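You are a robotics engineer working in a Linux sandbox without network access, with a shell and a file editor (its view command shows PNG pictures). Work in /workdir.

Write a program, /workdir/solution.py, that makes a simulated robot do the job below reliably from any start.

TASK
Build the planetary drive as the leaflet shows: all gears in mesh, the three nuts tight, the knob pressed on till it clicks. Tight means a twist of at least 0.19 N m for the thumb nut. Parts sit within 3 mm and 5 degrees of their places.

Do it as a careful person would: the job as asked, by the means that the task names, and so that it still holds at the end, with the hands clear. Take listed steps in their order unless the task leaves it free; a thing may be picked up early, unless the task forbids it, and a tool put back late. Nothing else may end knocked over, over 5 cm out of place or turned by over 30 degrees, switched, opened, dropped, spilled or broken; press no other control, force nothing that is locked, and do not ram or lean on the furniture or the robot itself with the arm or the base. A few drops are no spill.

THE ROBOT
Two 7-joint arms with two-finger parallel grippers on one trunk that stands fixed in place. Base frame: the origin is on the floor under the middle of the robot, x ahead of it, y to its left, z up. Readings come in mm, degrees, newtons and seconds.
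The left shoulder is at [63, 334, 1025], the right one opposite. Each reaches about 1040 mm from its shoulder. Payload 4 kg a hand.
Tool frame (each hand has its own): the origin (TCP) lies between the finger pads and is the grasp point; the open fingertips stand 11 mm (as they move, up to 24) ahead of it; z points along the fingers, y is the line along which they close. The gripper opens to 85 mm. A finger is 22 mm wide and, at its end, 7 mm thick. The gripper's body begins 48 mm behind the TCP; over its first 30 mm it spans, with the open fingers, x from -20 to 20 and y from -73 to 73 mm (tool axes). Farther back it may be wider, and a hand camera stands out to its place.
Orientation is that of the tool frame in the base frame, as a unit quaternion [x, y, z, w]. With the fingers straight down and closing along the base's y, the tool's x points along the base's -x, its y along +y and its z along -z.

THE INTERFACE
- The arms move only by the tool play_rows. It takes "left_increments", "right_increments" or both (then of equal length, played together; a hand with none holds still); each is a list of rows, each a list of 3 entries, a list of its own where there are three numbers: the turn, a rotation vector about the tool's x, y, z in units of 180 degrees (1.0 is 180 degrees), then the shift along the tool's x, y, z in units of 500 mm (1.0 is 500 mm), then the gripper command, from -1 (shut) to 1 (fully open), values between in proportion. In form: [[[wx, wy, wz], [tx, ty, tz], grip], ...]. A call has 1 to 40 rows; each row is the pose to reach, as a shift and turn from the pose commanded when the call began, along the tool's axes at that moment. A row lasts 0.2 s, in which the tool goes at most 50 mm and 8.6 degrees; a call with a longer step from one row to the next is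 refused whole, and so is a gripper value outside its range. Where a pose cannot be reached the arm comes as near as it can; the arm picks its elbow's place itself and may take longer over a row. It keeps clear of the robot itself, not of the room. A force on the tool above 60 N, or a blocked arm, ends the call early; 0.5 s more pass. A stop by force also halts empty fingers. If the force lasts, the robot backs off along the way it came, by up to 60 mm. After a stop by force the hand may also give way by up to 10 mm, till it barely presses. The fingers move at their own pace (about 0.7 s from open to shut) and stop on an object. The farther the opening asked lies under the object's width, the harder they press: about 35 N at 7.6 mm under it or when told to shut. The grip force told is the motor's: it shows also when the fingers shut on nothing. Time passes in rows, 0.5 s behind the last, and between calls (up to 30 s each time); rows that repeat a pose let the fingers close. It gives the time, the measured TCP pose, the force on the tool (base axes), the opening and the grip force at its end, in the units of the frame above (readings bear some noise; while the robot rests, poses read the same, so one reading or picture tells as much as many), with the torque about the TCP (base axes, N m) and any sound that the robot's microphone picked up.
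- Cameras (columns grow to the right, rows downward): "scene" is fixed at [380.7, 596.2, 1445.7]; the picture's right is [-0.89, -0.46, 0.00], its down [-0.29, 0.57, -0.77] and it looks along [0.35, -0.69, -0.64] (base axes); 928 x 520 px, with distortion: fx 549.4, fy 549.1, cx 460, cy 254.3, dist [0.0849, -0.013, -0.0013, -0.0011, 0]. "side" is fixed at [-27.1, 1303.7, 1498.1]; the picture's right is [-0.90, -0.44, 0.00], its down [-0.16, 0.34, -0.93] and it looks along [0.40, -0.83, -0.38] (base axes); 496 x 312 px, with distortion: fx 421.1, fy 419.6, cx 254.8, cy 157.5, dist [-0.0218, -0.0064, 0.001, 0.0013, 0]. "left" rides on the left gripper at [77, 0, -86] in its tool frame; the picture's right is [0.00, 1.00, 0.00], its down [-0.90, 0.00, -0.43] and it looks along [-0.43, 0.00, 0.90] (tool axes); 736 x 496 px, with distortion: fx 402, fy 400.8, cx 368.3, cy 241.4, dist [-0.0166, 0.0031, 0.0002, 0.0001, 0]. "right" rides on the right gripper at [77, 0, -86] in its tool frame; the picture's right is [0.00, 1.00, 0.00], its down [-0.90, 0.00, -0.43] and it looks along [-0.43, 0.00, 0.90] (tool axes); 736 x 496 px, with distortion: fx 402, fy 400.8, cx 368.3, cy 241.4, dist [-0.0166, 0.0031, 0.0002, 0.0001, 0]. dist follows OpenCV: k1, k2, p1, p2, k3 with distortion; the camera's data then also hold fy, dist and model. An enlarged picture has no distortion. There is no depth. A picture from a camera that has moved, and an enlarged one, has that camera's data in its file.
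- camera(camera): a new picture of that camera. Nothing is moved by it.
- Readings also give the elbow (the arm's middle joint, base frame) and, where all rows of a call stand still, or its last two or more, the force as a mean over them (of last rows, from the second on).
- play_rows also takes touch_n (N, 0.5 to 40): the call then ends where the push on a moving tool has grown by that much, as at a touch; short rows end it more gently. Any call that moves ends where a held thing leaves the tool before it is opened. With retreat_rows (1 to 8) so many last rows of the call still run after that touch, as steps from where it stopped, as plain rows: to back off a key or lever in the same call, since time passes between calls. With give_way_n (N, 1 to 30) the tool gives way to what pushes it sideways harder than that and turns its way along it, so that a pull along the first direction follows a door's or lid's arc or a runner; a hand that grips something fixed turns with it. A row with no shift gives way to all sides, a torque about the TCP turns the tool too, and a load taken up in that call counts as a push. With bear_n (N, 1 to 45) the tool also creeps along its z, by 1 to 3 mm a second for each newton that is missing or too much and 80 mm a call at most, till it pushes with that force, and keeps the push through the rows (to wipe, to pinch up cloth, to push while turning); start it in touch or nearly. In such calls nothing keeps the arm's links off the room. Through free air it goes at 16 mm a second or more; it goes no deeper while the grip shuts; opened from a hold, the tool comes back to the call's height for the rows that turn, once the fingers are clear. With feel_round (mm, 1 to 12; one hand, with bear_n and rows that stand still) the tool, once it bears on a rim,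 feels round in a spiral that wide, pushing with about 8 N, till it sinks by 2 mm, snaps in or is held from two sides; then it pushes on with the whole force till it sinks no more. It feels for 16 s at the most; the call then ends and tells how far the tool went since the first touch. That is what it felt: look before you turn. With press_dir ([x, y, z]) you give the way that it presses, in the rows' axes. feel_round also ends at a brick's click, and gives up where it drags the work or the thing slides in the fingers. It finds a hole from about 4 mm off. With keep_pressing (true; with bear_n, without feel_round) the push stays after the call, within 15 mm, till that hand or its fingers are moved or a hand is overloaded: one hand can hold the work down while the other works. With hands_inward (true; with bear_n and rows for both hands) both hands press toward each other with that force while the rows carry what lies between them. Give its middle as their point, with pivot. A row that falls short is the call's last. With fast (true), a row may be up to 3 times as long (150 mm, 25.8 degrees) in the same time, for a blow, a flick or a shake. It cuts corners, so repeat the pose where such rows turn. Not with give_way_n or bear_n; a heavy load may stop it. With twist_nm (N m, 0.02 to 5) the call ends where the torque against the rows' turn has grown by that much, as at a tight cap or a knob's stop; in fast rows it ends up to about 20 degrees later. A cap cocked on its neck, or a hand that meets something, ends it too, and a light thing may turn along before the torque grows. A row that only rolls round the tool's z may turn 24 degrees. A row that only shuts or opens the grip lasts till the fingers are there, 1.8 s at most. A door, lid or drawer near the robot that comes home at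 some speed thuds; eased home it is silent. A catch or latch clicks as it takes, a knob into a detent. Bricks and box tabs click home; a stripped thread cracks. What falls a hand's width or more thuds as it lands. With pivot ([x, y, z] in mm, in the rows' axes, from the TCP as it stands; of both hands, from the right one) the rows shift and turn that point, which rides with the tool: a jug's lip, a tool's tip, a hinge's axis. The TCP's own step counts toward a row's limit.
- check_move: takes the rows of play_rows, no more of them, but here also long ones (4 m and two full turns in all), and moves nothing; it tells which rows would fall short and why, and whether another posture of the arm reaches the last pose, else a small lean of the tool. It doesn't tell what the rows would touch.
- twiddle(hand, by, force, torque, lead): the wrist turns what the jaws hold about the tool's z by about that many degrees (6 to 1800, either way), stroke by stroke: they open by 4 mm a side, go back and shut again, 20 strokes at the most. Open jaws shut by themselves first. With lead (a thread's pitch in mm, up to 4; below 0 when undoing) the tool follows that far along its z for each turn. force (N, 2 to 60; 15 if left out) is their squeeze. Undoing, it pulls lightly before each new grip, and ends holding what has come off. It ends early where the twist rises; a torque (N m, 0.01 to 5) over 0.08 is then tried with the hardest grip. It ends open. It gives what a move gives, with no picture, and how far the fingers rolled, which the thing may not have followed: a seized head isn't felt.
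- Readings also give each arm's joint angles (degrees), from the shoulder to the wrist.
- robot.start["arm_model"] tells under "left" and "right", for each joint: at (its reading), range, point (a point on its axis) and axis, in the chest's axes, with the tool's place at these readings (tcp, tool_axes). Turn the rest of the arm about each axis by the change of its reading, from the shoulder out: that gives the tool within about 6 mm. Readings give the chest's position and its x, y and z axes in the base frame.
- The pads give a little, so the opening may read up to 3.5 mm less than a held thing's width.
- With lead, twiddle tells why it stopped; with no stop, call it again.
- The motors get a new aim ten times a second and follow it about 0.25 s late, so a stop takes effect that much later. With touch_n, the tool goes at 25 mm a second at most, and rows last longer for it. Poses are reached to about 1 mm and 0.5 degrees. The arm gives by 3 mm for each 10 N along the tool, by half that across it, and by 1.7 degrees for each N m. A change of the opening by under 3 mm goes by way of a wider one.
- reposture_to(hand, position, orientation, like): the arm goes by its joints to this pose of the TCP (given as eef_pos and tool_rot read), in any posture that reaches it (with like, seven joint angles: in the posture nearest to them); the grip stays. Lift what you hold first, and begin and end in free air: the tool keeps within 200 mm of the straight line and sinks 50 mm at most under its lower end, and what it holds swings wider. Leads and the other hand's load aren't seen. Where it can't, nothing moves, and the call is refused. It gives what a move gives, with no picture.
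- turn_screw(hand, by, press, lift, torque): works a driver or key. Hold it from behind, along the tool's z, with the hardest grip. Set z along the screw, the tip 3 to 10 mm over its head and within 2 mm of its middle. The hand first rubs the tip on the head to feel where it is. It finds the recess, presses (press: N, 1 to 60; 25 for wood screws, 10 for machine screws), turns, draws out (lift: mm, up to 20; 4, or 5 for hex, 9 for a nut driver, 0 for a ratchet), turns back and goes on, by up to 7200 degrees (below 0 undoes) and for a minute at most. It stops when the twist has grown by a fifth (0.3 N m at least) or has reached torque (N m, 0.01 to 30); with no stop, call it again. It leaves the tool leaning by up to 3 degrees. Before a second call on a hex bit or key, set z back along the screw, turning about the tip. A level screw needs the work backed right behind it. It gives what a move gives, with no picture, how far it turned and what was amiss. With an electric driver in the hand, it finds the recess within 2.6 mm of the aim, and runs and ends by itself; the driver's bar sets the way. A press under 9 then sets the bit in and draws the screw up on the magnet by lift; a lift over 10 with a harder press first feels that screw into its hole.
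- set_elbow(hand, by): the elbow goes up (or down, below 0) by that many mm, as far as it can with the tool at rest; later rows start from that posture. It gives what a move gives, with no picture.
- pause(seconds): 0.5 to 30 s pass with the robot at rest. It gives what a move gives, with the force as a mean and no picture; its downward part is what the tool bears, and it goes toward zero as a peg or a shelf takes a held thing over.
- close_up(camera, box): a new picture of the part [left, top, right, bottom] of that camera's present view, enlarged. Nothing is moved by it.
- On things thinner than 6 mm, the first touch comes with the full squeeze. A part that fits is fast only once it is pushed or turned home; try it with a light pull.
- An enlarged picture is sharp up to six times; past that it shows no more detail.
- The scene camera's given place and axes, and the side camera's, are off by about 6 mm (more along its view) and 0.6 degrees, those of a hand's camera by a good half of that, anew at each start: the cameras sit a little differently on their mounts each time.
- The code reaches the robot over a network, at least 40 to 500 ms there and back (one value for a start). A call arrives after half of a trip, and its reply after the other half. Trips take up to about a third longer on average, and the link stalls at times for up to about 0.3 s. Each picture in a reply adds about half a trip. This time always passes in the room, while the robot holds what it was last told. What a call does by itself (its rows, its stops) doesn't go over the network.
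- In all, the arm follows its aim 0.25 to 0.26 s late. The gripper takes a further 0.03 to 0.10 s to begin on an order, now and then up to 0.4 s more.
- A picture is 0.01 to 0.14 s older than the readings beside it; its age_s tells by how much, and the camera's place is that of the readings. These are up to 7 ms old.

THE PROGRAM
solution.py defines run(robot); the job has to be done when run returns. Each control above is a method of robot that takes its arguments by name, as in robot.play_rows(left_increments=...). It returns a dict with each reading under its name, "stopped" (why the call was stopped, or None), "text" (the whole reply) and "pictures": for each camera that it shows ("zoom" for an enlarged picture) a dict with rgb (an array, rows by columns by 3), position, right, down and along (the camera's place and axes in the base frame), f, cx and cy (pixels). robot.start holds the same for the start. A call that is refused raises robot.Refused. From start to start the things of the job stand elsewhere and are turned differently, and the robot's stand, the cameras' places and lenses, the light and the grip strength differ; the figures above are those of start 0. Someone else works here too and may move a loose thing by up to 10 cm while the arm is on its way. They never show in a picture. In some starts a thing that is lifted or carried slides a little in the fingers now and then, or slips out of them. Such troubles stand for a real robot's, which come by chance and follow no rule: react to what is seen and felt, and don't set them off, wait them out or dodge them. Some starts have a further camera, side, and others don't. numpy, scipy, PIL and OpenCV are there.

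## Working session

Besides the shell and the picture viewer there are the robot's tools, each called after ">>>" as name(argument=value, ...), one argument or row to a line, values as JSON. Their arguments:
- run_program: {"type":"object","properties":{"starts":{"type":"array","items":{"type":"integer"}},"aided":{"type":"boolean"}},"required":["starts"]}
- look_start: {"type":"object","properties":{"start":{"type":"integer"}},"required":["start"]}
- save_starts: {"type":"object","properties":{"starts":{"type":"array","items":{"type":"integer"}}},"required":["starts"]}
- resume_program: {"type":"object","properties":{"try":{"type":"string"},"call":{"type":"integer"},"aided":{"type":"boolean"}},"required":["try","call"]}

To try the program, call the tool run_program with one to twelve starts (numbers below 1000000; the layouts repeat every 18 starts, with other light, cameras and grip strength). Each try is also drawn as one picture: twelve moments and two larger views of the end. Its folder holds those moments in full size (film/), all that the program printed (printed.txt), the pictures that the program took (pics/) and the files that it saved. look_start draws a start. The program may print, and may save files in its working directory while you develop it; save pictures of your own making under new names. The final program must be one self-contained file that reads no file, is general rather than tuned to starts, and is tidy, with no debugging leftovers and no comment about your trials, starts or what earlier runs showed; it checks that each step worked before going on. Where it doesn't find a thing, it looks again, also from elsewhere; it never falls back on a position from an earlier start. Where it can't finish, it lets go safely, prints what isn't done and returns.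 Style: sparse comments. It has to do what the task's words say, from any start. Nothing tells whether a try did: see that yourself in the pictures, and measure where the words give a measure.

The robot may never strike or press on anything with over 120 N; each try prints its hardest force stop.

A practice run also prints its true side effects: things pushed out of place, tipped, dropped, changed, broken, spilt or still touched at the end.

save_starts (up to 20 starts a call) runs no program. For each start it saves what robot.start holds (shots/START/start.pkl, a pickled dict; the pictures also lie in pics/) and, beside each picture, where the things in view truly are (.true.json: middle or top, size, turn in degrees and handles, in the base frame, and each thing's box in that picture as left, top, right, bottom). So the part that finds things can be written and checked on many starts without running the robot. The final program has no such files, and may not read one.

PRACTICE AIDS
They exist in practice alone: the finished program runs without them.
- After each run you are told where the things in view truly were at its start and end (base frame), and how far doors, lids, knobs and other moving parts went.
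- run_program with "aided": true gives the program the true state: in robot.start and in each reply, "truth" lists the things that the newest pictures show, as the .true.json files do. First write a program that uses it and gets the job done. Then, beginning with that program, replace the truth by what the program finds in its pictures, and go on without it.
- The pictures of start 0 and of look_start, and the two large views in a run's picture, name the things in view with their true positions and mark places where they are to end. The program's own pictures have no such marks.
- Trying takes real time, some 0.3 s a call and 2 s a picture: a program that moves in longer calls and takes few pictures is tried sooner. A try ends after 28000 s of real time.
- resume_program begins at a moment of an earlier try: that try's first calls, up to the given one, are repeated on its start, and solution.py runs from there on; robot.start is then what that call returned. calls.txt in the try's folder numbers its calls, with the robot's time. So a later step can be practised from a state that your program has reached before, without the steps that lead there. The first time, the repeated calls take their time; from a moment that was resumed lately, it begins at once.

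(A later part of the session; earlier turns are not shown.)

```bash
cd /workdir && cat src/c_vision.py src/d_room.py
```

```text
# ---------------------------------------------------------------- pictures

class View:
    """A picture with its camera; mount corrects the camera's given place, tone is the bench's colour in it."""

    def __init__(self, picture, mount=Pose(np.zeros(3)), tone=None):
        self.rgb = np.ascontiguousarray(picture["rgb"], np.uint8)
        axes = np.array([picture[k] for k in ("right", "down", "along")], float).T
        self.given = Pose(np.array(picture["position"], float), Rotation.from_matrix(axes).as_matrix())
        self.pose = self.given @ mount
        self.focal = np.array([picture["f"], picture.get("fy", picture["f"])])
        self.centre = np.array([picture["cx"], picture["cy"]]) - 0.5
        self.dist = np.array(picture.get("dist", np.zeros(5)), float)
        self.size = np.array(self.rgb.shape[1::-1])
        self.tone, self.hidden, self.layers = tone, None, {}

    def project(self, points):
        v = self.pose.local(points)
        depth = np.maximum(v[..., 2], 1)
        x, y = np.clip(v[..., 0] / depth, -1.5, 1.5), np.clip(v[..., 1] / depth, -1.5, 1.5)
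        k1, k2, p1, p2, k3 = self.dist
        r2 = x * x + y * y
        gain = 1 + r2 * (k1 + r2 * (k2 + r2 * k3))
        bent = [x * gain + 2 * p1 * x * y + p2 * (r2 + 2 * x * x), y * gain + 2 * p2 * x * y + p1 * (r2 + 2 * y * y)]
        return np.stack(bent, -1) * self.focal + self.centre

    def rays(self, pixels):
        flat = (np.reshape(pixels, (-1, 1, 2)) - self.centre) / self.focal
        flat = cv2.undistortPoints(flat, np.eye(3), self.dist)[:, 0]
        return unit(np.c_[flat, np.ones(len(flat))]) @ self.pose.R.T

    def on_level(self, pixels, z):
        rays = self.rays(pixels)
        return self.pose.p + rays * (z - self.pose.p[2]) / np.minimum(rays[:, 2:], -1e-3)

    def scale(self, point):
        return self.focal[0] / max(self.pose.local(point)[2], 1)

    def sees(self, points, border=3):
        pixels = self.project(points)
        seen = ((pixels > border) & (pixels < self.size - 1 - border)).all(-1)
        return seen & ~self.hidden(self.pose.p, points) if self.hidden else seen

    def box(self, point, radius):
        """The part of the picture to enlarge for a ball of that radius."""
        slant = norm(point - self.pose.p) / max(self.pose.local(point)[2], 1)
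        half = self.size / 2 * np.clip(2 * radius * self.scale(point) * slant ** 0.5 / self.size[1], 1 / 6, 0.98)
        middle = np.clip(self.project(point), half, self.size - half)
        return [int(v) for v in np.r_[middle - half, middle + half].round()]

    def layer(self, blur):
        """The smoothed logarithm of the picture, in which edges don't depend on the light."""
        level = int(np.clip(round(2 * np.log2(max(blur, 1))), 0, 6))
        if level not in self.layers:
            smooth = cv2.GaussianBlur(self.rgb.astype(np.float32), (0, 0), 2 ** (level / 2))
            self.layers[level] = np.log(smooth + np.float32(4 + 0.12 * self.rgb.mean()))
        return self.layers[level]

    def chroma(self, blur=1):
        """Log ratios red/green and blue/green, which shadows leave alone, and the log brightness."""
        logs = np.log(cv2.GaussianBlur(self.rgb.astype(np.float32), (0, 0), blur) + 3)
        return np.dstack([logs[..., 0] - logs[..., 1], logs[..., 2] - logs[..., 1], logs[..., 1]])

    @cached_property
    def tints(self):
        """A mask for each kind of colour, and one ("any") for all that the fingers leave open."""
        red, blue, light = np.moveaxis(self.chroma() - self.tone, -1, 0)
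        bench = (np.hypot(red, blue) < 0.055) & (light > -1.3)
        grey = ~bench & (abs(red - 0.1) < 0.09) & (abs(blue + 0.07) < 0.1)
        masks = dict(bench=bench, wood=(abs(red - 0.32) < 0.11) & (abs(blue + 0.4) < 0.1), grey=grey,
                     dark=grey & (light < -0.62), yellow=(blue < -0.55) & (abs(red - 0.3) < 0.3), blue=blue > 0.25,
                     red=red > 0.75, green=(red < -0.2) & (blue < -0.1), any=True)
        pixels = np.dstack(np.meshgrid(*(np.arange(1.5, n, 4) for n in self.size)))
        free = ~self.hidden(self.pose.p, self.pose.p + 300 * self.rays(pixels)).reshape(pixels.shape[:2])
        free = cv2.resize(free.astype(np.uint8), tuple(self.size))
        return {name: free * mask for name, mask in masks.items()}

    def silhouette(self, hulls):
        mask = np.zeros(self.size[::-1], np.uint8)
        for points in hulls:
            cv2.fillConvexPoly(mask, cv2.convexHull(self.project(points).round().astype(np.int32)), 1)
        return mask


def sample(image, pixels):
    return cv2.remap(image, np.asarray(pixels, np.float32), None, cv2.INTER_LINEAR, borderMode=cv2.BORDER_REPLICATE)


def match_edges(shape, pose, view, reach):
    """For each edge point in sight: its normal, the way to the picture's edge, and that edge's strength."""
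    points, tangents, labels = outline(shape, pose.local(view.pose.p))
    points = pose.world(points)
    seen = view.sees(points)
    points, labels = points[seen], labels[seen]
    normals = unit(np.cross(tangents[seen] @ pose.R.T, view.pose.p - points))
    if not len(points):
        return points, normals, np.zeros(0), np.zeros(0), labels
    scale = view.scale(pose.p)
    reach = max(reach, 1.5 / scale)
    step = max(reach / 6, 0.6 / scale)
    ticks = np.arange(-14, 15) * step
    pixels = view.project(points)
    across = view.project(points + normals) - pixels
    lines = pixels[:, None] + across[:, None] * ticks[:, None]
    along = (across[:, ::-1] * [1, -1])[:, None] * max(0.25, 1.5 / scale)
    image = view.layer(0.7 * step * scale)
    profile = sum(sample(image, lines + k * along) for k in (-1, 0, 1)) / 3
    change = profile[:, 2:] - profile[:, :-2]
    grey = change.mean(2, keepdims=True)
    slope = norm(grey + 2 * (change - grey))
    before, here, after = slope[:, :-2], slope[:, 1:-1], slope[:, 2:]
    relief = np.maximum(here - np.percentile(slope, 35, axis=1)[:, None], 0) * (here >= before) * (here >= after)
    strength = relief ** 2 / (relief ** 2 + 0.04 ** 2)
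    best = (np.sqrt(relief * strength) * np.exp(-0.5 * (ticks[2:-2] / reach) ** 2)).argmax(1)
    a, b, c, strength = (v[np.arange(len(best)), best] for v in (before, here, after, strength))
    ways = ticks[2:-2][best] + step * np.clip(0.5 * (c - a) / np.maximum(2 * b - a - c, 1e-6), -0.5, 0.5)
    return points, normals, ways, strength, labels


FREE, UPRIGHT, FLAT = (0, 1, 2, 3, 4, 5), (0, 1, 2, 5), (0, 1, 5)


def fit(shape, pose, views, reaches=(2, 1.2, 0.7, 0.4, 0.25, 0.2), free=FREE):
    """Moves pose till the shape's edges lie on those of the views. Gives it and the share of edges found."""
    free, score = list(free), 0
    for reach in reaches:
        found = [match_edges(shape, pose, view, reach) for view in views]
        points, normals, ways, strength, _ = (np.concatenate(column) for column in zip(*found))
        if len(points) < 20:
            return pose, 0
        middle = pose.at(shape.height / 2)
        J = np.c_[normals, np.cross(points - middle, normals) / shape.radius][:, free]
        slack = max(0.5 * reach, 0.7 / max(view.scale(middle) for view in views))
        step = np.zeros(6)
        for spread in (3, 1.5, 1):
            weights = strength / (1 + ((ways - J @ step[free]) / (spread * slack)) ** 2)
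            step[free] = np.linalg.solve(J.T * weights @ J + 0.05 * np.eye(len(free)), J.T * weights @ ways)
        pose = pose.turned(turn(np.degrees(step[3:] / shape.radius)), middle) + step[:3]
        score = np.mean(strength * np.exp(-0.5 * ((ways - J @ step[free]) / (2 * slack)) ** 2))
    return pose, score


def miss(a, rays_a, b, rays_b):
    """By what angle (radians) rays from eyes a and b pass each other."""
    normal = np.cross(rays_a, rays_b)
    square = np.maximum(np.sum(normal ** 2, -1), 1e-9)
    far_a, far_b = (np.sum(np.cross(b - a, rays) * normal, -1) / square for rays in (rays_b, rays_a))
    return normal @ (b - a) / np.sqrt(square) / np.maximum(np.hypot(far_a, far_b), 100)


def solve_mount(views):
    """The camera's true seat, from features that the views share, and how unsure it is."""
    sift, features = cv2.SIFT_create(1500, contrastThreshold=0.02, enable_precise_upscale=True), []
    for view in views:
        grey = cv2.cvtColor(view.rgb, cv2.COLOR_RGB2GRAY)
        keys, marks = sift.detectAndCompute(cv2.convertScaleAbs(grey, alpha=200 / np.percentile(grey, 95)), None)
        if len(keys) > 20:
            rays = view.rays([key.pt for key in keys])
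            seen = view.sees(view.pose.p + 300 * rays)
            features.append((view.given, rays[seen] @ view.pose.R, marks[seen]))

    def misses(x, a, rays_a, b, rays_b):
        a, b = (given @ Pose(x[:3], turn(x[3:])) for given in (a, b))
        return miss(a.p, rays_a @ a.R.T, b.p, rays_b @ b.R.T)

    pairs = []
    for (a, rays_a, marks_a), (b, rays_b, marks_b) in combinations(features, 2):
        matches = [(m.queryIdx, m.trainIdx) for m, n in cv2.BFMatcher().knnMatch(marks_a, marks_b, 2)
                   if m.distance < 0.7 * n.distance]
        if len(matches) > 10 and norm(a.p - b.p) > 30:
            i, j = np.transpose(matches)
            sound = abs(misses(np.zeros(6), a, rays_a[i], b, rays_b[j])) < 0.04
            pairs.append((a, rays_a[i[sound]], b, rays_b[j[sound]]))
    if not pairs:
        raise Trouble("a hand camera shows nothing to calibrate on")
    result = least_squares(lambda x: np.concatenate([misses(x, *pair) * 1000 for pair in pairs] + [x / 20]),
                           np.zeros(6), loss="cauchy", f_scale=0.8)
    doubt = np.sqrt(np.diag(np.linalg.pinv(result.jac.T @ result.jac))[:3].max()) * 0.7
    return Pose(result.x[:3], turn(result.x[3:])), doubt


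# ---------------------------------------------------------------- obstacles

def signed(*gaps):
    """Distance to a solid, from the gaps to its faces."""
    return np.sqrt(sum(np.maximum(g, 0) ** 2 for g in gaps)) + np.minimum(np.maximum.reduce(gaps), 0)


@dataclass(eq=False)
class Box:
    pose: Pose
    low: tuple
    high: tuple
    slope: float = 90   # of the face at low x

    def distance(self, points):
        local = self.pose.local(points)
        x, y, z = np.moveaxis(np.maximum(self.low - local, local - self.high), -1, 0)
        if self.slope < 90:
            a = np.radians(self.slope)
            return signed(y, np.maximum.reduce([x, z, (local - self.low) @ [-np.sin(a), 0, np.cos(a)]]))
        return signed(x, y, z)

    def hulls(self):
        local = np.array(list(product(*np.linspace(self.low, self.high, 8).T)))
        local[:, 0] = np.maximum(local[:, 0], self.low[0] + (local[:, 2] - self.low[2]) / np.tan(np.radians(self.slope)))
        return [self.pose.world(local)]


@dataclass(eq=False)
class Balls:
    centres: np.ndarray
    radii: np.ndarray

    def distance(self, points):
        return np.minimum.reduce([norm(points - c) - r for c, r in zip(self.centres, self.radii)])


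@dataclass(eq=False)
class Part:
    shape: Shape
    pose: Pose
    doubt: float = 0
    mounted: bool = False

    @property
    def middle(self):
        return self.pose.at(self.shape.height / 2)

    def distance(self, points):
        local = self.pose.local(points)
        pieces = [(local, self.shape)] + [(local - stud, self.shape.trio) for stud in STUDS if self.shape.trio]
        gaps = []
        for p, shape in pieces:
            r, z = np.hypot(p[..., 0], p[..., 1]), p[..., 2]
            for bore, outer, bottom, top in shape.solids:
                gaps.append(signed(np.maximum(bore - r, r - outer) if bore > 20 else r - outer,
                                   np.maximum(bottom - z, z - top)))
        return np.minimum.reduce(gaps) - self.doubt

    def hulls(self):
        """For each solid, points along its two rims."""
        return [self.pose.world(np.vstack([r * toward(np.linspace(0, 360, int(12 + r / 2), endpoint=False)) + z * Z
                                           for z in ends])) for _, r, *ends in self.shape.solids]


def clearance(obstacles, centres, radii=0):
    """The least gap between the obstacles and the balls along the last but one axis of centres."""
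    gaps = np.full(centres.shape[:-2], 100.)
    flat = centres.reshape(-1, 3)
    middle = (flat.min(0) + flat.max(0)) / 2
    spread = norm(flat - middle).max() + np.max(radii)
    for obstacle in obstacles:
        if obstacle.distance(middle) < spread + 100:
            gaps = np.minimum(gaps, (obstacle.distance(centres) - radii).min(-1))
    return gaps


def fingertip(opening):
    """How far the fingertips stand ahead of the TCP."""
    return np.sqrt(57.15 ** 2 - (opening / 2 - 5.6) ** 2) - 32.8


def hand_balls(opening):
    """Rows of (x, y, z, radius) that cover the hand in the tool frame, with more margin far from the tips."""
    y, tip = opening / 2, fingertip(opening)
    half = [(x, y + dy, tip - 0.3, 0.3) for x in (-10.7, 0, 10.7) for dy in (0.3, 6.7)]
    half += [(x, y + 3.5, tip - dz, 3.7) for x in (-7.5, 0, 7.5) for dz in (3.7, 11, 19, 28)]
    half += [(0, y + 7, tip - dz, 7.5) for dz in (12, 22, 32)]
    half += [(x, y + dy, tip - dz, 11) for x in (-7, 7) for dy, dz in ((8, 44), (23, 50))]
    half += [(0, 42 + y / 2, -45 - y / 3, 19), (0, 56 + y / 5, -64 - y / 3, 19), (0, 16, -68, 27)]
    half += [(-42, 7, -93, 19), (-42, 7, -108, 19), (81, 12, -98, 23), (62, 32, -151, 22), (62, 11, -151, 22)]
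    whole = [(0, 0, -115, 46), (0, 0, -160, 46), (0, 0, -210, 48), (0, 0, -260, 56), (0, 0, -310, 64)]
    return np.array(half + [(x, -y, z, r) for x, y, z, r in half] + whole)


def behind_fingers(tool, opening):
    """A test of which points the fingers hide from an eye."""
    y, tip = opening / 2, fingertip(opening)
    blocks = [((-12.5, y - 0.5, tip - 40), (12.5, y + 14, tip + 2)), ((-22, y - 2, -100), (22, y + 36, tip - 35)),
              ((-22, y + 10, -100), (22, 80, tip - 55)), ((-22, -1, -100), (22, 45, -46))]

    def hidden(eye, points):
        hit = np.zeros(np.shape(points)[:-1], bool)
        for mirror in ([1, 1, 1], [1, -1, 1]):
            start = tool.local(eye) * mirror
            pace = 1 / (tool.local(points) * mirror - start + 1e-9)
            for low, high in blocks:
                a, b = (low - start) * pace, (high - start) * pace
                enter, leave = np.minimum(a, b).max(-1), np.maximum(a, b).min(-1)
                hit |= (enter < leave) & (enter < 1) & (leave > 0)
        return hit
    return hidden
```

```bash
cd /workdir && cat src/e_arm.py
```

```text
# ---------------------------------------------------------------- an arm

LENS = Pose(np.array([76.8, 0, -86]), turn(-25.57 * Y) @ turn(90 * Z))
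UPPER_ARM, FOREARM, HAND = 421, 314.4, 309.5
SWIVELS = np.array([-50., -30, -12, 5, 20, 35, 52, 70])
ROW_SHIFT, ROW_TURN = 40, 7.5


def stance(bearing, lean):
    """Tool axes with the camera's side at bearing and the fingers leant from straight down toward that side."""
    bearing, lean = np.broadcast_arrays(bearing, lean)
    return turn(bearing[..., None] * Z) @ turn(-lean[..., None] * Y) @ turn(180 * X)


def line(start, end, shift=ROW_SHIFT, spin=ROW_TURN):
    """Evenly spaced poses from start (left out) to end."""
    way = rotvec(end.R @ start.R.T)
    n = int(max(norm(end.p - start.p) / shift, norm(way) / spin)) + 1
    return [Pose(start.p + t * (end.p - start.p), turn(t * way) @ start.R) for t in np.arange(1, n + 1) / n]


def through(poses, **pace):
    return [pose for a, b in zip(poses, poses[1:]) for pose in line(a, b, **pace)]


def spread(balls, p, R):
    """The balls' centres for a stack of tool poses."""
    return p[:, None] + balls[:, :3] @ R.transpose(0, 2, 1)


class Arm:
    def __init__(self, robot, side, room):
        self.robot, self.side, self.room = robot, side, room
        model = robot.start["arm_model"][side]
        chest = Pose(np.array(robot.start["chest position"]), np.array(robot.start["chest axes"]).T)
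        self.rest, self.limits = np.array(model["at"]), np.array(model["range"]).T
        self.points, self.axes = chest.world(model["point"]), unit(model["axis"]) @ chest.R.T
        self.tool = chest @ Pose(np.array(model["tcp"]), np.array(model["tool_axes"]).T)
        self.shoulder = np.r_[self.points[0, :2], self.points[1, 2]]
        self.upright, _, axes = self.chain(np.zeros(7))
        self.signs = np.sign(axes.sum(1))
        self.other = self.load = self.hold = None
        self.mount, self.offsets, self.opening = Pose(np.zeros(3)), [], 85
        self.read(robot.start)
        self.first_view = self.develop(robot.start["pictures"][side])

    # ------------ kinematics

    def chain(self, q):
        """The tool's pose and the joints' points and axes at joint angles q."""
        frame, points, axes = Pose(np.zeros(3)), [], []
        for point, axis, R in zip(self.points, self.axes, turn(self.axes * (q - self.rest)[:, None])):
            points.append(frame.world(point))
            axes.append(frame.R @ axis)
            frame = frame @ Pose(point - R @ point, R)
        return frame @ self.tool, np.array(points), np.array(axes)

    def solve(self, q, goal):
        """The joint angles for goal that the least motion from q leads to, or None."""
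        for _ in range(8):
            tool, points, axes = self.chain(q)
            error = np.r_[(goal.p - tool.p) / 1000, np.radians(rotvec(goal.R @ tool.R.T))]
            if norm(error) < 5e-4:
                return q if (q > self.limits[0] + 4).all() and (q < self.limits[1] - 3).all() else None
            J = np.c_[np.cross(axes, tool.p - points) / 1000, axes].T
            q = q + np.degrees(J.T @ np.linalg.solve(J @ J.T + 1e-5 * np.eye(6), error))
        return None

    def follow(self, q, path):
        """The joint angles along a path of rows, or None where the arm could not follow it."""
        track = [q]
        for pose in path:
            q = self.solve(q, pose)
            if q is None or abs(q - track[-1]).max() > 20:
                return None
            track.append(q)
        return track

    def strain(self, q):
        """How near a posture is to a joint's end or a singularity."""
        spare = np.minimum(q - self.limits[0], self.limits[1] - q)
        return ((np.maximum(1 - spare / [30, 20, 30, 22, 40, 15, 40], 0) ** 2).sum(-1) * 4
                + np.maximum(1 - abs(q[..., 5]) / 28, 0) ** 2 * 5 + np.maximum(1 - abs(q[..., 1]) / 15, 0) * 2
                + np.where(spare.min(-1) < 6, np.inf, 0))

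    def postures(self, p, R):
        """Rough joint angles for a stack of tool poses and each place of the elbow, and what each costs."""
        wrist = (p - HAND * R[:, :, 2])[:, None]
        span, along = norm(wrist - self.shoulder)[..., None], unit(wrist - self.shoulder)
        out = np.clip((UPPER_ARM ** 2 - FOREARM ** 2 + span ** 2) / (2 * span), 0, UPPER_ARM)
        up = unit(Z - along * along[..., 2:])
        swivel = np.radians(SWIVELS)[:, None]
        elbow = self.shoulder + out * along + np.sqrt(UPPER_ARM ** 2 - out ** 2) * (
            up * np.cos(swivel) + np.cross(up, along) * np.sin(swivel))
        frame, q = np.tile(np.eye(3), elbow.shape[:2] + (1, 1)), []
        for link in (elbow - self.shoulder, wrist - elbow, R[:, None, :, 2], (R @ self.upright.R[0])[:, None]):
            v = (link[..., None, :] @ frame)[..., 0, :]
            q += [heading(v), angle_between(v, Z)]
            bend = Rotation.from_euler("ZY", np.stack(q[-2:], -1).reshape(-1, 2), degrees=True)
            frame = frame @ bend.as_matrix().reshape(frame.shape)
        q = np.stack(q[:7], -1) * self.signs
        q = np.concatenate([q, wrap(q * [1, 1, 1, 1, 1, -1, 1] + [0, 0, 0, 0, 180, 0, 180])], 1)
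        gap = clearance(self.room.fixtures, np.stack([elbow, (elbow + wrist) / 2], 2), np.array([70, 55]))
        cost = np.where(gap < 15, np.inf, np.maximum(1 - gap / 70, 0)) + ((SWIVELS - 18) / 55) ** 2
        return q, self.strain(q) + np.c_[cost, cost + 1]

    def effort(self, p, R, opening, obstacles, margin):
        """What each of a stack of tool poses costs; infinite where it is out of reach or in something."""
        cost = self.postures(p, R)[1].min(1)
        able = np.isfinite(cost)
        if able.any():
            balls = hand_balls(opening)
            gap = clearance(obstacles, spread(balls, p[able], R[able]), balls[:, 3])
            cost[able] += np.where(gap < margin, np.inf, np.exp((margin - gap) / (1 + margin)))
        return cost

    def links(self, points):
        """Balls that cover the upper arm and forearm."""
        shoulder, elbow, wrist = points[[1, 3, 5]]
        centres = np.vstack([np.linspace(shoulder, elbow, 6)[2:], np.linspace(elbow, wrist, 5)[1:]])
        return Balls(centres, np.array([58, 58, 62, 70, 60, 54, 54, 60]))

    def body(self):
        limb = self.links(self.chain(self.q)[1])
        hand = self.tcp.world([[0, 0, -230], [15, 0, -130], [0, 0, -35]])
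        return Balls(np.vstack([limb.centres, hand]), np.r_[limb.radii, 55, 85, 75] + 25)

    def obstacles(self, *ignored):
        parts = [part for part in self.room.parts if part is not self.load and part not in ignored]
        return self.room.fixtures + parts + [self.other.body()]

    def gaps(self, track, obstacles, opening=None, loaded=True):
        """The arm's clearance at each posture of a track."""
        balls = hand_balls(opening or self.width)
        if self.load and loaded:
            balls = np.vstack([balls, np.pad(np.vstack(Part(self.load.shape, self.hold).hulls()), ((0, 0), (0, 1)))])
        tools, joints, _ = zip(*map(self.chain, track))
        limbs = [self.links(points) for points in joints]
        hands = np.array([tool.world(balls[:, :3]) for tool in tools])
        return np.minimum(clearance(obstacles, hands, balls[:, 3]),
                          clearance(obstacles, np.array([limb.centres for limb in limbs]), limbs[0].radii))

    # ------------ readings and pictures

    def read(self, reply):
        self.reply = reply
        self.reading = np.array(reply[self.side + "_eef_pos"])
        offset = np.mean(self.offsets, 0) if self.offsets else 0
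        self.tcp = Pose(self.reading + offset, Rotation.from_quat(reply[self.side + "_tool_rot"]).as_matrix())
        self.q = np.array(reply[self.side + "_joint angles"])
        self.width = reply[self.side + "_gripper_width"]
        self.force = np.array(reply.get(self.side + "_mean force") or reply[self.side + "_wrist_force"])
        self.moment = np.array(reply[self.side + "_moment"])
        return reply

    def develop(self, picture):
        """Makes a view of a hand picture; its camera's place tells the tool's pose best."""
        view = View(picture, self.mount)
        self.tcp = view.given @ LENS.inv()
        self.offsets.append(self.tcp.p - self.reading)
        view.hidden = behind_fingers(self.tcp, self.width)
        return view

    def picture(self):
        return self.develop(self.robot.camera(camera=self.side)["pictures"][self.side])

    def close_up(self, point, radius):
        lens = self.first_view
        point = lens.pose.world((self.tcp @ LENS @ self.mount).local(point))
        reply = self.robot.close_up(camera=self.side, box=lens.box(point, radius))
        return self.develop(reply["pictures"]["zoom"])

    # ------------ motion

    def play(self, path, start=None, openings=None, **options):
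        """Plays poses as rows, reckoned from start: the pose that the arm was last told."""
        start = start or self.tcp
        openings = [self.opening] * len(path) if openings is None else list(openings)
        for i in range(0, len(path), 40):
            steps = [start.inv() @ pose for pose in path[i:i + 40]]
            rows = [[(rotvec(step.R) / 180).tolist(), (step.p / 500).tolist(), float(np.clip(w / 42.5 - 1, -1, 1))]
                    for step, w in zip(steps, openings[i:])]
            self.read(self.robot.play_rows(**{self.side + "_increments": rows}, **options))
            start, self.opening = start @ steps[-1], openings[i + len(rows) - 1]
            if self.reply["stopped"] or "out of reach" in self.reply["text"]:
                return False
        return True

    def move(self, *poses, opening=None, **pace):
        """Goes straight through the poses in free air and lets the arm settle."""
        self.opening = self.opening if opening is None else opening
        path = through([self.tcp, *poses], **pace)
        if not self.play(path + path[-1:]):
            raise Trouble(f"the {self.side} arm was stopped: {self.reply['stopped'] or 'out of reach'}")

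    def grip(self, *openings):
        self.play([self.tcp] * len(openings), openings=openings)

    def reposture(self, q):
        goal = self.chain(q)[0]
        self.read(self.robot.reposture_to(hand=self.side, position=(goal.p - np.mean(self.offsets, 0)).tolist(),
                                          orientation=Rotation.from_matrix(goal.R).as_quat().tolist(),
                                          like=q.tolist()))
        if self.reply["stopped"]:
            raise Trouble(f"the {self.side} arm was stopped: {self.reply['stopped']}")

    def routes(self, goal, onward):
        """Ways to goal that keep clear and leave a posture fit for the onward poses: (poses, posture, poses)."""
        obstacles = self.obstacles()
        sequel = through([goal, *onward])

        def clear(track, margin):
            if track is None:
                return False
            gaps = self.gaps(track, obstacles)
            ramp = 2. * np.arange(len(gaps))
            return (gaps >= np.minimum(margin, np.minimum(gaps[0] + ramp, gaps[-1] + ramp[::-1]) - 4)).all()

        def fit_for_sequel(q):
            track = self.follow(q, sequel)
            limbs = [self.links(self.chain(q)[1]) for q in track or ()]
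            return bool(limbs) and all(clearance(obstacles, limb.centres, limb.radii) > 8 for limb in limbs)

        rough, costs = (a[0] for a in self.postures(goal.p[None], goal.R[None]))
        top = max(self.tcp.p[2], goal.p[2])
        detours = [[]] + [[pose + (top + rise - pose.p[2]) * Z for pose in (self.tcp, goal)]
                          for rise in (0, 25, 60, 120)]
        for detour in detours:
            track = self.follow(self.q, through([self.tcp, *detour, goal], shift=15, spin=5))
            if track and self.strain(track[-1]) < costs.min() + 1.5 and clear(track, 12) and fit_for_sequel(track[-1]):
                yield [*detour, goal], None, []
        costs = costs + abs(rough - self.q).max(1) / 150
        ends = [self.solve(rough[i], goal) for i in np.argsort(costs)[:8] if np.isfinite(costs[i])]
        ends = [q for q in ends if q is not None and fit_for_sequel(q)]
        detours += [[pose + (top + rise - pose.p[2]) * Z + back * unit((self.room.open_air - pose.p) * [1, 1, 0])
                     for pose in (self.tcp, goal)] for rise, back in ((60, 70), (120, 150))]
        for end, detour in product(ends, detours):
            out = self.follow(self.q, through([self.tcp, *detour[:1]], shift=15))
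            back = self.follow(end, through([goal, *detour[1:]], shift=15))
            if out and back:
                middle = np.linspace(out[-1], back[-1], int(abs(back[-1] - out[-1]).max() / 2) + 2)
                if clear(out + list(middle) + back[::-1], 20):
                    yield detour[:1], back[-1], [goal] * len(detour[1:])

    def go(self, goal, onward=(), **pace):
        """Travels to goal round the obstacles. False if no way is found."""
        for before, posture, after in self.routes(goal, onward):
            if before:
                self.move(*before, **pace)
            if posture is not None:
                try:
                    self.reposture(posture)
                except self.robot.Refused:
                    continue
            if after:
                self.move(*after, **pace)
            return True
        return False

    def viewpoints(self, point, distances, sideways=(-24, -12, 0, 12, 24)):
        """Tool poses from which the camera sees point, with their costs and the camera's places."""
        turns, leans, across, distance = np.array(list(product(
            range(-180, 180, 30), (-15, 0, 12, 25, 38, 50), sideways, distances)), float).T
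        R = stance(heading(point - self.shoulder) + turns, leans)
        sight = unit(np.c_[np.tan(np.radians(across)), np.full(len(R), -0.12), np.ones(len(R))]) @ LENS.R.T
        eyes = point - distance[:, None] * (R @ sight[..., None])[..., 0]
        p = eyes - R @ LENS.p
        obstacles = self.obstacles()
        cost = self.effort(p, R, 85, obstacles, 15)
        q, costs = self.postures(p, R)
        able = np.isfinite(cost)
        cost[able] += (costs + abs(q - self.q).max(-1) / 60).min(1)[able] - costs.min(1)[able]
        lines = point + unit(eyes - point)[:, None] * np.arange(40, 160, 12)[:, None]
        blocked = clearance([o for o in obstacles if o.distance(point) > 5], lines) < 10
        return p, R, cost + 5 * blocked + (distance / distances[0] - 1) * 2, eyes

    def go_to_best(self, p, R, cost, why):
        for i in np.argsort(cost)[:12]:
            if np.isfinite(cost[i]) and self.go(Pose(p[i], R[i])):
                return
        raise Trouble(f"the {self.side} arm finds no way to {why}")

    def look(self, point, radius, earlier=(), slant=20):
        """A close view of point, from another side than the earlier views."""
        near = max(175, 2.4 * radius)
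        p, R, cost, eyes = self.viewpoints(point, (near, 1.3 * near, 1.7 * near))
        cost += ((angle_between(eyes - point, Z) - slant) / 18) ** 2
        for view in earlier:
            cost += (np.maximum(42 - angle_between(eyes - point, view.pose.p - point), 0) / 8) ** 2
        self.go_to_best(p, R, cost, "a viewpoint")
        return self.close_up(point, radius)

    def calibrate(self, point):
        """Finds how the camera sits on its mount, from views of point with the hand turned many ways."""
        views, used = [], []
        for _ in range(9):
            p, R, cost, eyes = self.viewpoints(point, (300, 380), sideways=(-15, 0, 15))
            cost = cost / 2 + (np.maximum(angle_between(eyes - point, Z) - 30, 0) / 12) ** 2
            for other in used:
                cost += 4 * np.exp(-(norm(rotvec(R @ other.T)) / 50) ** 2)
                cost += 2 * np.exp(-(angle_between(R[:, :, 2], other[:, 2]) / 25) ** 2)
            self.go_to_best(p, R, cost, "a viewpoint")
            views.append(self.picture())
            used.append(self.tcp.R)
            if len(views) >= 6:
                self.mount, doubt, cloud = solve_mount(views)
                if doubt < 0.25:
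                    break
        for view in views + [self.first_view]:
            view.pose = view.given @ self.mount
        return views, cloud

    def park(self):
        """Draws the hand back beside its shoulder, out of the other arm's way."""
        bearings, reach, turns = np.array(list(product(range(-60, 150, 15), (330, 400), range(-180, 180, 30))), float).T
        p = self.shoulder + reach[:, None] * toward(bearings) + (self.room.level + 270 - self.shoulder[2]) * Z
        R = stance(bearings + turns, 0)
        outward = self.room.bench.R[:, 1] * (1 if self.side == "left" else -1)
        cost = self.effort(p, R, 85, self.obstacles(), 25) + norm(rotvec(R @ self.tcp.R.T)) / 120
        self.go_to_best(p, R, cost + abs((p - self.shoulder) @ outward - 170) / 60, "its resting place")
```

```bash
cd /workdir && cat src/f_survey.py src/g_grasp.py
```

```text
# ---------------------------------------------------------------- the bench and what lies on it

CELL, WORK_WIDTH = 2, 1020
LEAFLET_SLOPE, LEAFLET_HEIGHT = 60.5, 270


def bench_colour(colours):
    """The bench's colour among samples of chroma: the bluest that is common."""
    counts, *edges = np.histogram2d(colours[:, 0], colours[:, 1], 60, [[-0.6, 0.6]] * 2)
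    counts = cv2.GaussianBlur(counts, (0, 0), 1)
    peaks = np.argwhere((counts == cv2.dilate(counts, np.ones((5, 5)))) & (counts >= 0.08 * counts.max()))
    peak = peaks[(peaks[:, 1] - peaks[:, 0]).argmax()]
    return np.median(colours[norm(colours[:, :2] - edges[0][peak] - 0.01) < 0.07], 0)


def disc(radius):
    return cv2.getStructuringElement(cv2.MORPH_ELLIPSE, (2 * int(radius) + 1,) * 2)


def opened(mask, radius):
    return cv2.morphologyEx(mask.astype(np.uint8), cv2.MORPH_OPEN, disc(radius)) > 0


def grown(mask, radius):
    return cv2.dilate(mask.astype(np.uint8), disc(radius)) > 0


def blobs(mask, least=1):
    """The connected patches of a mask, the largest first."""
    _, labels, stats, _ = cv2.connectedComponentsWithStats(mask.astype(np.uint8))
    return [labels == i + 1 for i in np.argsort(-stats[1:, 4]) if stats[i + 1, 4] >= least]


def grid(frame, low, high, cell):
    u, v = np.meshgrid(*(np.arange(a, b, cell) for a, b in zip(low, high)), indexing="ij")
    return frame.world(np.dstack([u, v, np.zeros_like(u)]))


class Plan:
    """A level seen from above: for each cell and tint, the share of the views that show that tint there."""

    def __init__(self, cells, views, screens=()):
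        self.cells, votes = cells, {}
        hulls = [hull for screen in screens for hull in screen.hulls()]
        for view in views:
            pixels = view.project(cells).astype(np.float32)
            free = np.pad(1 - view.silhouette(hulls)[2:-2, 2:-2], 2)
            weight = sample(cv2.erode(free, disc(2)), pixels) * np.maximum(unit(view.pose.p - cells)[..., 2] - 0.6, 0)
            for name, mask in view.tints.items():
                votes[name] = votes.get(name, 0) + weight * sample(mask, pixels)
        self.share = {name: vote / np.maximum(votes["any"], 1e-3) for name, vote in votes.items()}

    def around(self, share, inner, outer):
        """The mean of share over a ring round each cell."""
        ticks = np.arange(-(outer // CELL), outer // CELL + 1) * CELL
        r = np.hypot(*np.meshgrid(ticks, ticks))
        kernel = (r >= inner) & (r <= outer)
        return cv2.filter2D(share.astype(float), -1, kernel / kernel.sum())

    def peaks(self, response, least, apart):
        while response.max() > least:
            spot = self.cells.reshape(-1, 3)[response.argmax()]
            yield spot
            response = np.where(norm(self.cells - spot) < apart, 0, response)


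class Room:
    """The bench's frame has its origin at the front right corner, x toward the back wall and y to the left."""

    def __init__(self):
        self.parts, self.furniture, self.boards = [], [], []

    @property
    def level(self):
        return self.bench.p[2]

    @property
    def open_air(self):
        return self.bench.world([0, 450, 250])

    @property
    def fixtures(self):
        far = 3000
        return [Box(self.bench, (-3, -far, -far), (far, far, 0)), Box(self.bench, (-far,) * 3, (far, -2, far)),
                Box(self.bench, (self.depth, -far, -far), (far,) * 3),
                Box(Pose(np.zeros(3)), (-100, -420, 0), (130, 420, 900))] + self.furniture + self.boards

    def floor(self, point):
        on_board = any(board.distance(np.r_[point[:2], self.level + 4]) < 0 for board in self.boards)
        return self.level + BOARD_HEIGHT * on_board

    def cells(self, height):
        return grid(self.bench + height * Z, (-50, -50), (self.depth + 50, WORK_WIDTH), CELL)

    def within(self, points, border):
        x, y, _ = np.moveaxis(self.bench.local(points), -1, 0)
        return (x > border) & (x < self.depth - border) & (y > border)

    def sketch(self, view):
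        """A first idea of the bench, from a fixed camera; the ring's size gives its height."""
        colours = view.chroma(1.5)
        reds = blobs(opened(colours[..., 0] - np.median(colours[..., 0]) > 0.75, 1), 300)
        if not reds:
            raise Trouble("the ring gear is not in sight")
        rim = view.on_level(np.argwhere(grown(reds[0], 1))[:, ::-1], 0)
        width = np.ptp(rim @ unit(np.cross(Z, rim.mean(0) - view.pose.p)))
        ring = view.pose.p + (rim.mean(0) - view.pose.p) * 2 * RING.radius / width - 18 * Z
        cells = grid(Pose(ring), (-900, -900), (900, 900), 4)
        seen, plan = view.sees(cells), sample(colours, view.project(cells))
        close = seen & (norm(cells - ring) < 300)
        plan -= bench_colour(plan[close])
        blue = opened(seen & (norm(plan[..., :2]) < 0.09) & (plan[..., 2] > -0.7), 1)
        joined = blobs(grown(blue | (seen & (plan[..., 1] < -0.4) & (plan[..., 2] > -0.7)), 1))
        top = max(joined, key=lambda patch: np.sum(patch & close)) & blue
        soft = cv2.GaussianBlur(top.astype(np.float32), (0, 0), 3)
        slope = (np.gradient(soft, axis=0) + 1j * np.gradient(soft, axis=1))[~grown(~seen, 8)]
        votes = [np.sum(abs(slope) * np.exp(-(wrap(np.angle(slope, True) - a, 90) / 3) ** 2)) for a in range(90)]
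        R = turn((heading(ring) + wrap(np.argmax(votes) - heading(ring), 90)) * Z)
        spots = cells[top] @ R
        _, row, counts = np.unique(spots[:, 0] // 16, return_inverse=True, return_counts=True)
        low, high = np.percentile(spots[counts[row] > 0.08 * counts.max()], [0.4, 99.6], axis=0)
        self.bench, self.depth = Pose(R @ low, R), high[0] - low[0]
        self.furniture = [Box(self.bench, (0, 0, 0), (self.depth, 3000, 110)),
                          Box(self.bench, (0.57 * self.depth, 0, 0), (self.depth, 3000, 500), LEAFLET_SLOPE)]

    def find_base(self, views):
        """Finds the drive base, which also tells the bench's height."""
        plan = Plan(self.cells(PLATE_HEIGHT), views)
        grey = plan.share["grey"]
        response = (plan.around(grey, 0, 70) - 0.7 * plan.around(grey, 88, 110)) * self.within(plan.cells, 60)
        guesses = [Pose(spot + rise * Z) for spot in list(plan.peaks(response, 0.3, 80))[:3] for rise in (-12, 0, 12)]
        plate = replace(BASE, trio=None)
        fits = [fit(plate, guess, views, (14, 9, 6, 4, 2.5, 1.5), UPRIGHT) for guess in guesses]
        pose, score = max(fits, key=second, default=(None, 0))
        if score < 0.3:
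            raise Trouble("the drive base is not in sight")
        turns = [pose @ Pose(np.zeros(3), turn(yaw * Z)) for yaw in range(0, 120, 6)]
        pose = max((fit(BASE, guess, views, (2.5, 1.5), UPRIGHT) for guess in turns), key=second)[0]
        self.bench += (pose.p[2] - PLATE_HEIGHT - self.level) * Z
        self.base = Part(BASE, pose, mounted=True)
        self.parts = [self.base]

    def footprint(self, spots, height, slope=90):
        (_, _), _, yaw = cv2.minAreaRect(spots[:, :2].astype(np.float32))
        frame = Pose(self.bench.p, turn((self.bench.yaw + wrap(yaw - self.bench.yaw, 90)) * Z))
        local = frame.local(spots)[:, :2]
        return Box(frame, np.r_[local.min(0) - 1, 0], np.r_[local.max(0) + 1, height], slope)

    def furnish(self, views):
        """Measures the bench's edges, the boards, the leaflets and whatever else stands about."""
        plan = Plan(self.cells(2), views)
        spots = plan.cells[opened(plan.share["bench"] > 0.4, 2)]

        def profiles(yaw):
            return [np.histogram(v, np.arange(v.min() - 4, v.max() + 6, CELL)) for v in (spots @ turn(yaw * Z)).T[:2]]

        yaw = max(self.bench.yaw + np.arange(-3.9, 4, 0.2),
                  key=lambda yaw: sum(np.sum(np.diff(counts) ** 2.) for counts, _ in profiles(yaw)))
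        xs, ys = (edges[:-1][counts > 0.22 * counts.max()] for counts, edges in profiles(yaw))
        R = turn(yaw * Z)
        self.bench, self.depth = Pose(R @ [xs[0], ys[0], self.level], R), np.ptp(xs)

        plan = Plan(self.cells(BOARD_HEIGHT), views)
        share, cells = plan.share, plan.cells
        wood = opened((share["wood"] > 0.4) & self.within(cells, 0), 2)
        self.boards = [self.footprint(cells[patch & wood], BOARD_HEIGHT) for patch in blobs(grown(wood, 7), 3000)]
        solid = (share["bench"] + share["wood"] + share["blue"] + share["red"] < 0.1) & self.within(cells, 4)
        self.furniture = [Box(self.bench, (0, WORK_WIDTH, 0), (self.depth, 3000, 130)),
                          Box(self.bench, (0.57 * self.depth, WORK_WIDTH, 0), (self.depth, 3000, 500), LEAFLET_SLOPE)]
        for patch in blobs(opened(solid & (self.base.distance(cells) > 4), 8)):
            x, y, _ = self.bench.local(cells[patch]).max(0)
            if share["green"][patch].mean() > 0.4:
                self.furniture.append(self.footprint(cells[patch], 30))
            elif x > self.depth - 70 and patch.sum() * CELL ** 2 > 8000:
                core = opened(patch, 24)
                self.furniture.append(self.footprint(cells[core if core.any() else patch], LEAFLET_HEIGHT, LEAFLET_SLOPE))
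            elif y > WORK_WIDTH - 20:
                self.furniture.append(self.footprint(cells[patch], 130))

    def spot_parts(self, views):
        """Adds a rough guess for each thing in the views that looks like a part and isn't known yet."""
        plan = Plan(self.cells(12), views, [self.base] + self.furniture[2:])
        cells, found = plan.cells, []
        free = self.within(cells, 0) & np.all([thing.distance(cells) > 1 for thing in self.furniture], 0)
        for part in self.parts:
            free &= Part(part.shape, part.pose).distance(cells * [1, 1, 0] + (part.pose.p[2] + 1) * Z) > 3
            free &= part.distance(cells) > 3
        for shape in (RING, COVER, PLANET, SUN, BUSH, KNOB, NUT):
            inner, outer = {RING: (64, 75), COVER: (0, 10), SUN: (0, 18), PLANET: (0, 22)}.get(shape, (0, shape.radius))
            response = plan.around(plan.share[shape.tint] * free, inner, outer)
            poses = [Pose(np.r_[spot[:2], self.floor(spot)]) for spot in plan.peaks(response, 0.35, 1.9 * outer)]
            if shape is COVER:
                fits = [fit(replace(COVER, trio=None), Pose(np.r_[pose.p[:2], self.level + rise]), views, (4, 2.5, 1.5),
                            UPRIGHT) for pose in poses[:6] for rise in (0, BOARD_HEIGHT)]
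                poses = [pose for pose, score in sorted(fits, key=second)[-1:] if score > 0.35]
            for pose in poses:
                found.append(Part(shape, pose, doubt=3))
                gap = norm((cells - pose.p)[..., :2])
                free &= (gap > shape.radius + 3) | (gap < inner - 6)
        self.parts += found
        return found


# ---------------------------------------------------------------- grasps

@dataclass
class Grasp:
    arm: Arm
    tool: Pose      # in the part's frame
    width: float
    opening: float
    cost: float


def stack(poses):
    return np.array([pose.p for pose in poses]), np.array([pose.R for pose in poses])


def side_grips(shape, band, lean, floor):
    """Places (out, up) for the fingertips' middle that put a band between pads leant by lean, and their costs."""
    _, bottom, top = band
    out, up = np.array(list(product(np.arange(-9, 10, 1.5), np.arange(bottom - 6, top + 6, 1.)))).T
    sin, cos = np.sin(np.radians(lean)), np.cos(np.radians(lean))
    along = np.linspace(bottom, top, 20) - up[:, None]
    x, z = along * sin - out[:, None] * cos, -along * cos - out[:, None] * sin
    held = np.clip(np.minimum(10.5 - abs(x), -z) / 3, 0, 1).mean(1)
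    good = (held * (top - bottom) > 4) & (up - 11 * abs(sin) >= floor)
    cost = 5 * (1 - held) ** 2 + (x.mean(1) / 16) ** 2 + (z.mean(1) / 60) ** 2
    return out[good], up[good], cost[good]


def grip_families(part, mounting):
    """Yields (tool axes, fingertip places, their costs, width, family) in the part's frame."""
    shape, up = part.shape, part.pose.R[2]
    for band in shape.bands[:1] if mounting else shape.bands:
        floor = max([top for _, r, _, top in shape.solids if r > band[0] + 2 and top <= band[1] + 1], default=0)
        if shape is RING:
            bearings = np.arange(0, 360, 2 * shape.period) + 90
        elif shape.teeth and band[0] > 20:
            bearings = np.arange(0, 360, shape.period / 2) + 90
        else:
            bearings = np.arange(0, 360, 15) + heading(up)
        for lean in range(0, 50, 8) if mounting else range(-176, 184, 8):
            out, rise, cost = side_grips(shape, band, lean, floor + 2.5 if mounting else -np.inf)
            for bearing, R, rim in zip(np.tile(bearings, 2), stance(np.tile(bearings, 2), lean),
                                       np.repeat([-67.6, 67.6] if shape is RING else [0], len(bearings))):
                if len(cost) and R[:, 2] @ up < -0.35:
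                    tips = out[:, None] * toward(bearing) + rise[:, None] * Z + rim * R[:, 1]
                    yield R, tips, cost, 2 * band[0], (lean, rim)
    if not mounting and abs(up[2]) < 0.5 and shape.height < 25:
        flat = unit(up * [1, 1, 0])
        for lean, side in product(range(-60, 61, 10), (-1, 1)):
            z = turn(lean * Z) @ -flat
            deep, off = np.array(list(product((2.5, 4, 6), (-6, -3, 0, 3, 6)))).T
            R = np.array([np.cross(side * Z, z), side * Z, z]).T
            tips = shape.height / 2 * Z + deep[:, None] * z + off[:, None] * R[:, 0]
            yield R, tips, 2 + 2 / deep + (off / 12) ** 2, shape.height, ("ends", lean)


def find_grasps(arm, part, mounting):
    """The best few grasps of each family that the arm can make without touching anything else."""
    obstacles, options = arm.obstacles(part), []
    near = [o for o in obstacles if o.distance(part.middle) < part.shape.radius + 40]
    for R, tips, cost, width, family in grip_families(part, mounting):
        for play in (5, 2.5):
            corners = np.array(list(product((-11, 11), np.outer((-1, 1), (width / 2, width / 2 + play + 7)).flat, [0])))
            gap = clearance(near, part.pose.world(tips[:, None] + corners @ R.T))
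            total = np.where(gap < 1.2, np.inf, cost + 1.5 * np.exp(1.2 - gap)) + (5 - play) / 3
            best = total.argmin()
            if np.isfinite(total[best]):
                tool = Pose(tips[best] - fingertip(width) * R[:, 2], R)
                options.append((family, Grasp(arm, tool, width, width + 2 * play, total[best])))
    for opening in {grasp.opening for _, grasp in options}:
        batch = [grasp for _, grasp in options if grasp.opening == opening]
        p, R = stack([part.pose @ grasp.tool for grasp in batch])
        costs = (arm.effort(p, R, opening, obstacles, 0.8) + arm.effort(p + 50 * Z, R, opening, obstacles, 1)) / 2
        for grasp, cost in zip(batch, costs):
            grasp.cost += cost
    families = {}
    for family, grasp in sorted(options, key=lambda option: option[1].cost):
        if np.isfinite(grasp.cost):
            families.setdefault(family, []).append(grasp)
    return [grasp for family in families.values() for grasp in family[:4]]


def ways_to_put(arm, tool, opening, places):
    """Tool poses that put a part held by tool at each of the places, and their costs."""
    p, R = stack([place @ tool for place in places])
    obstacles = arm.obstacles()
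    return p, R, (arm.effort(p, R, opening, obstacles, 0.8) + arm.postures(p + 50 * Z, R)[1].min(1)) / 2
```

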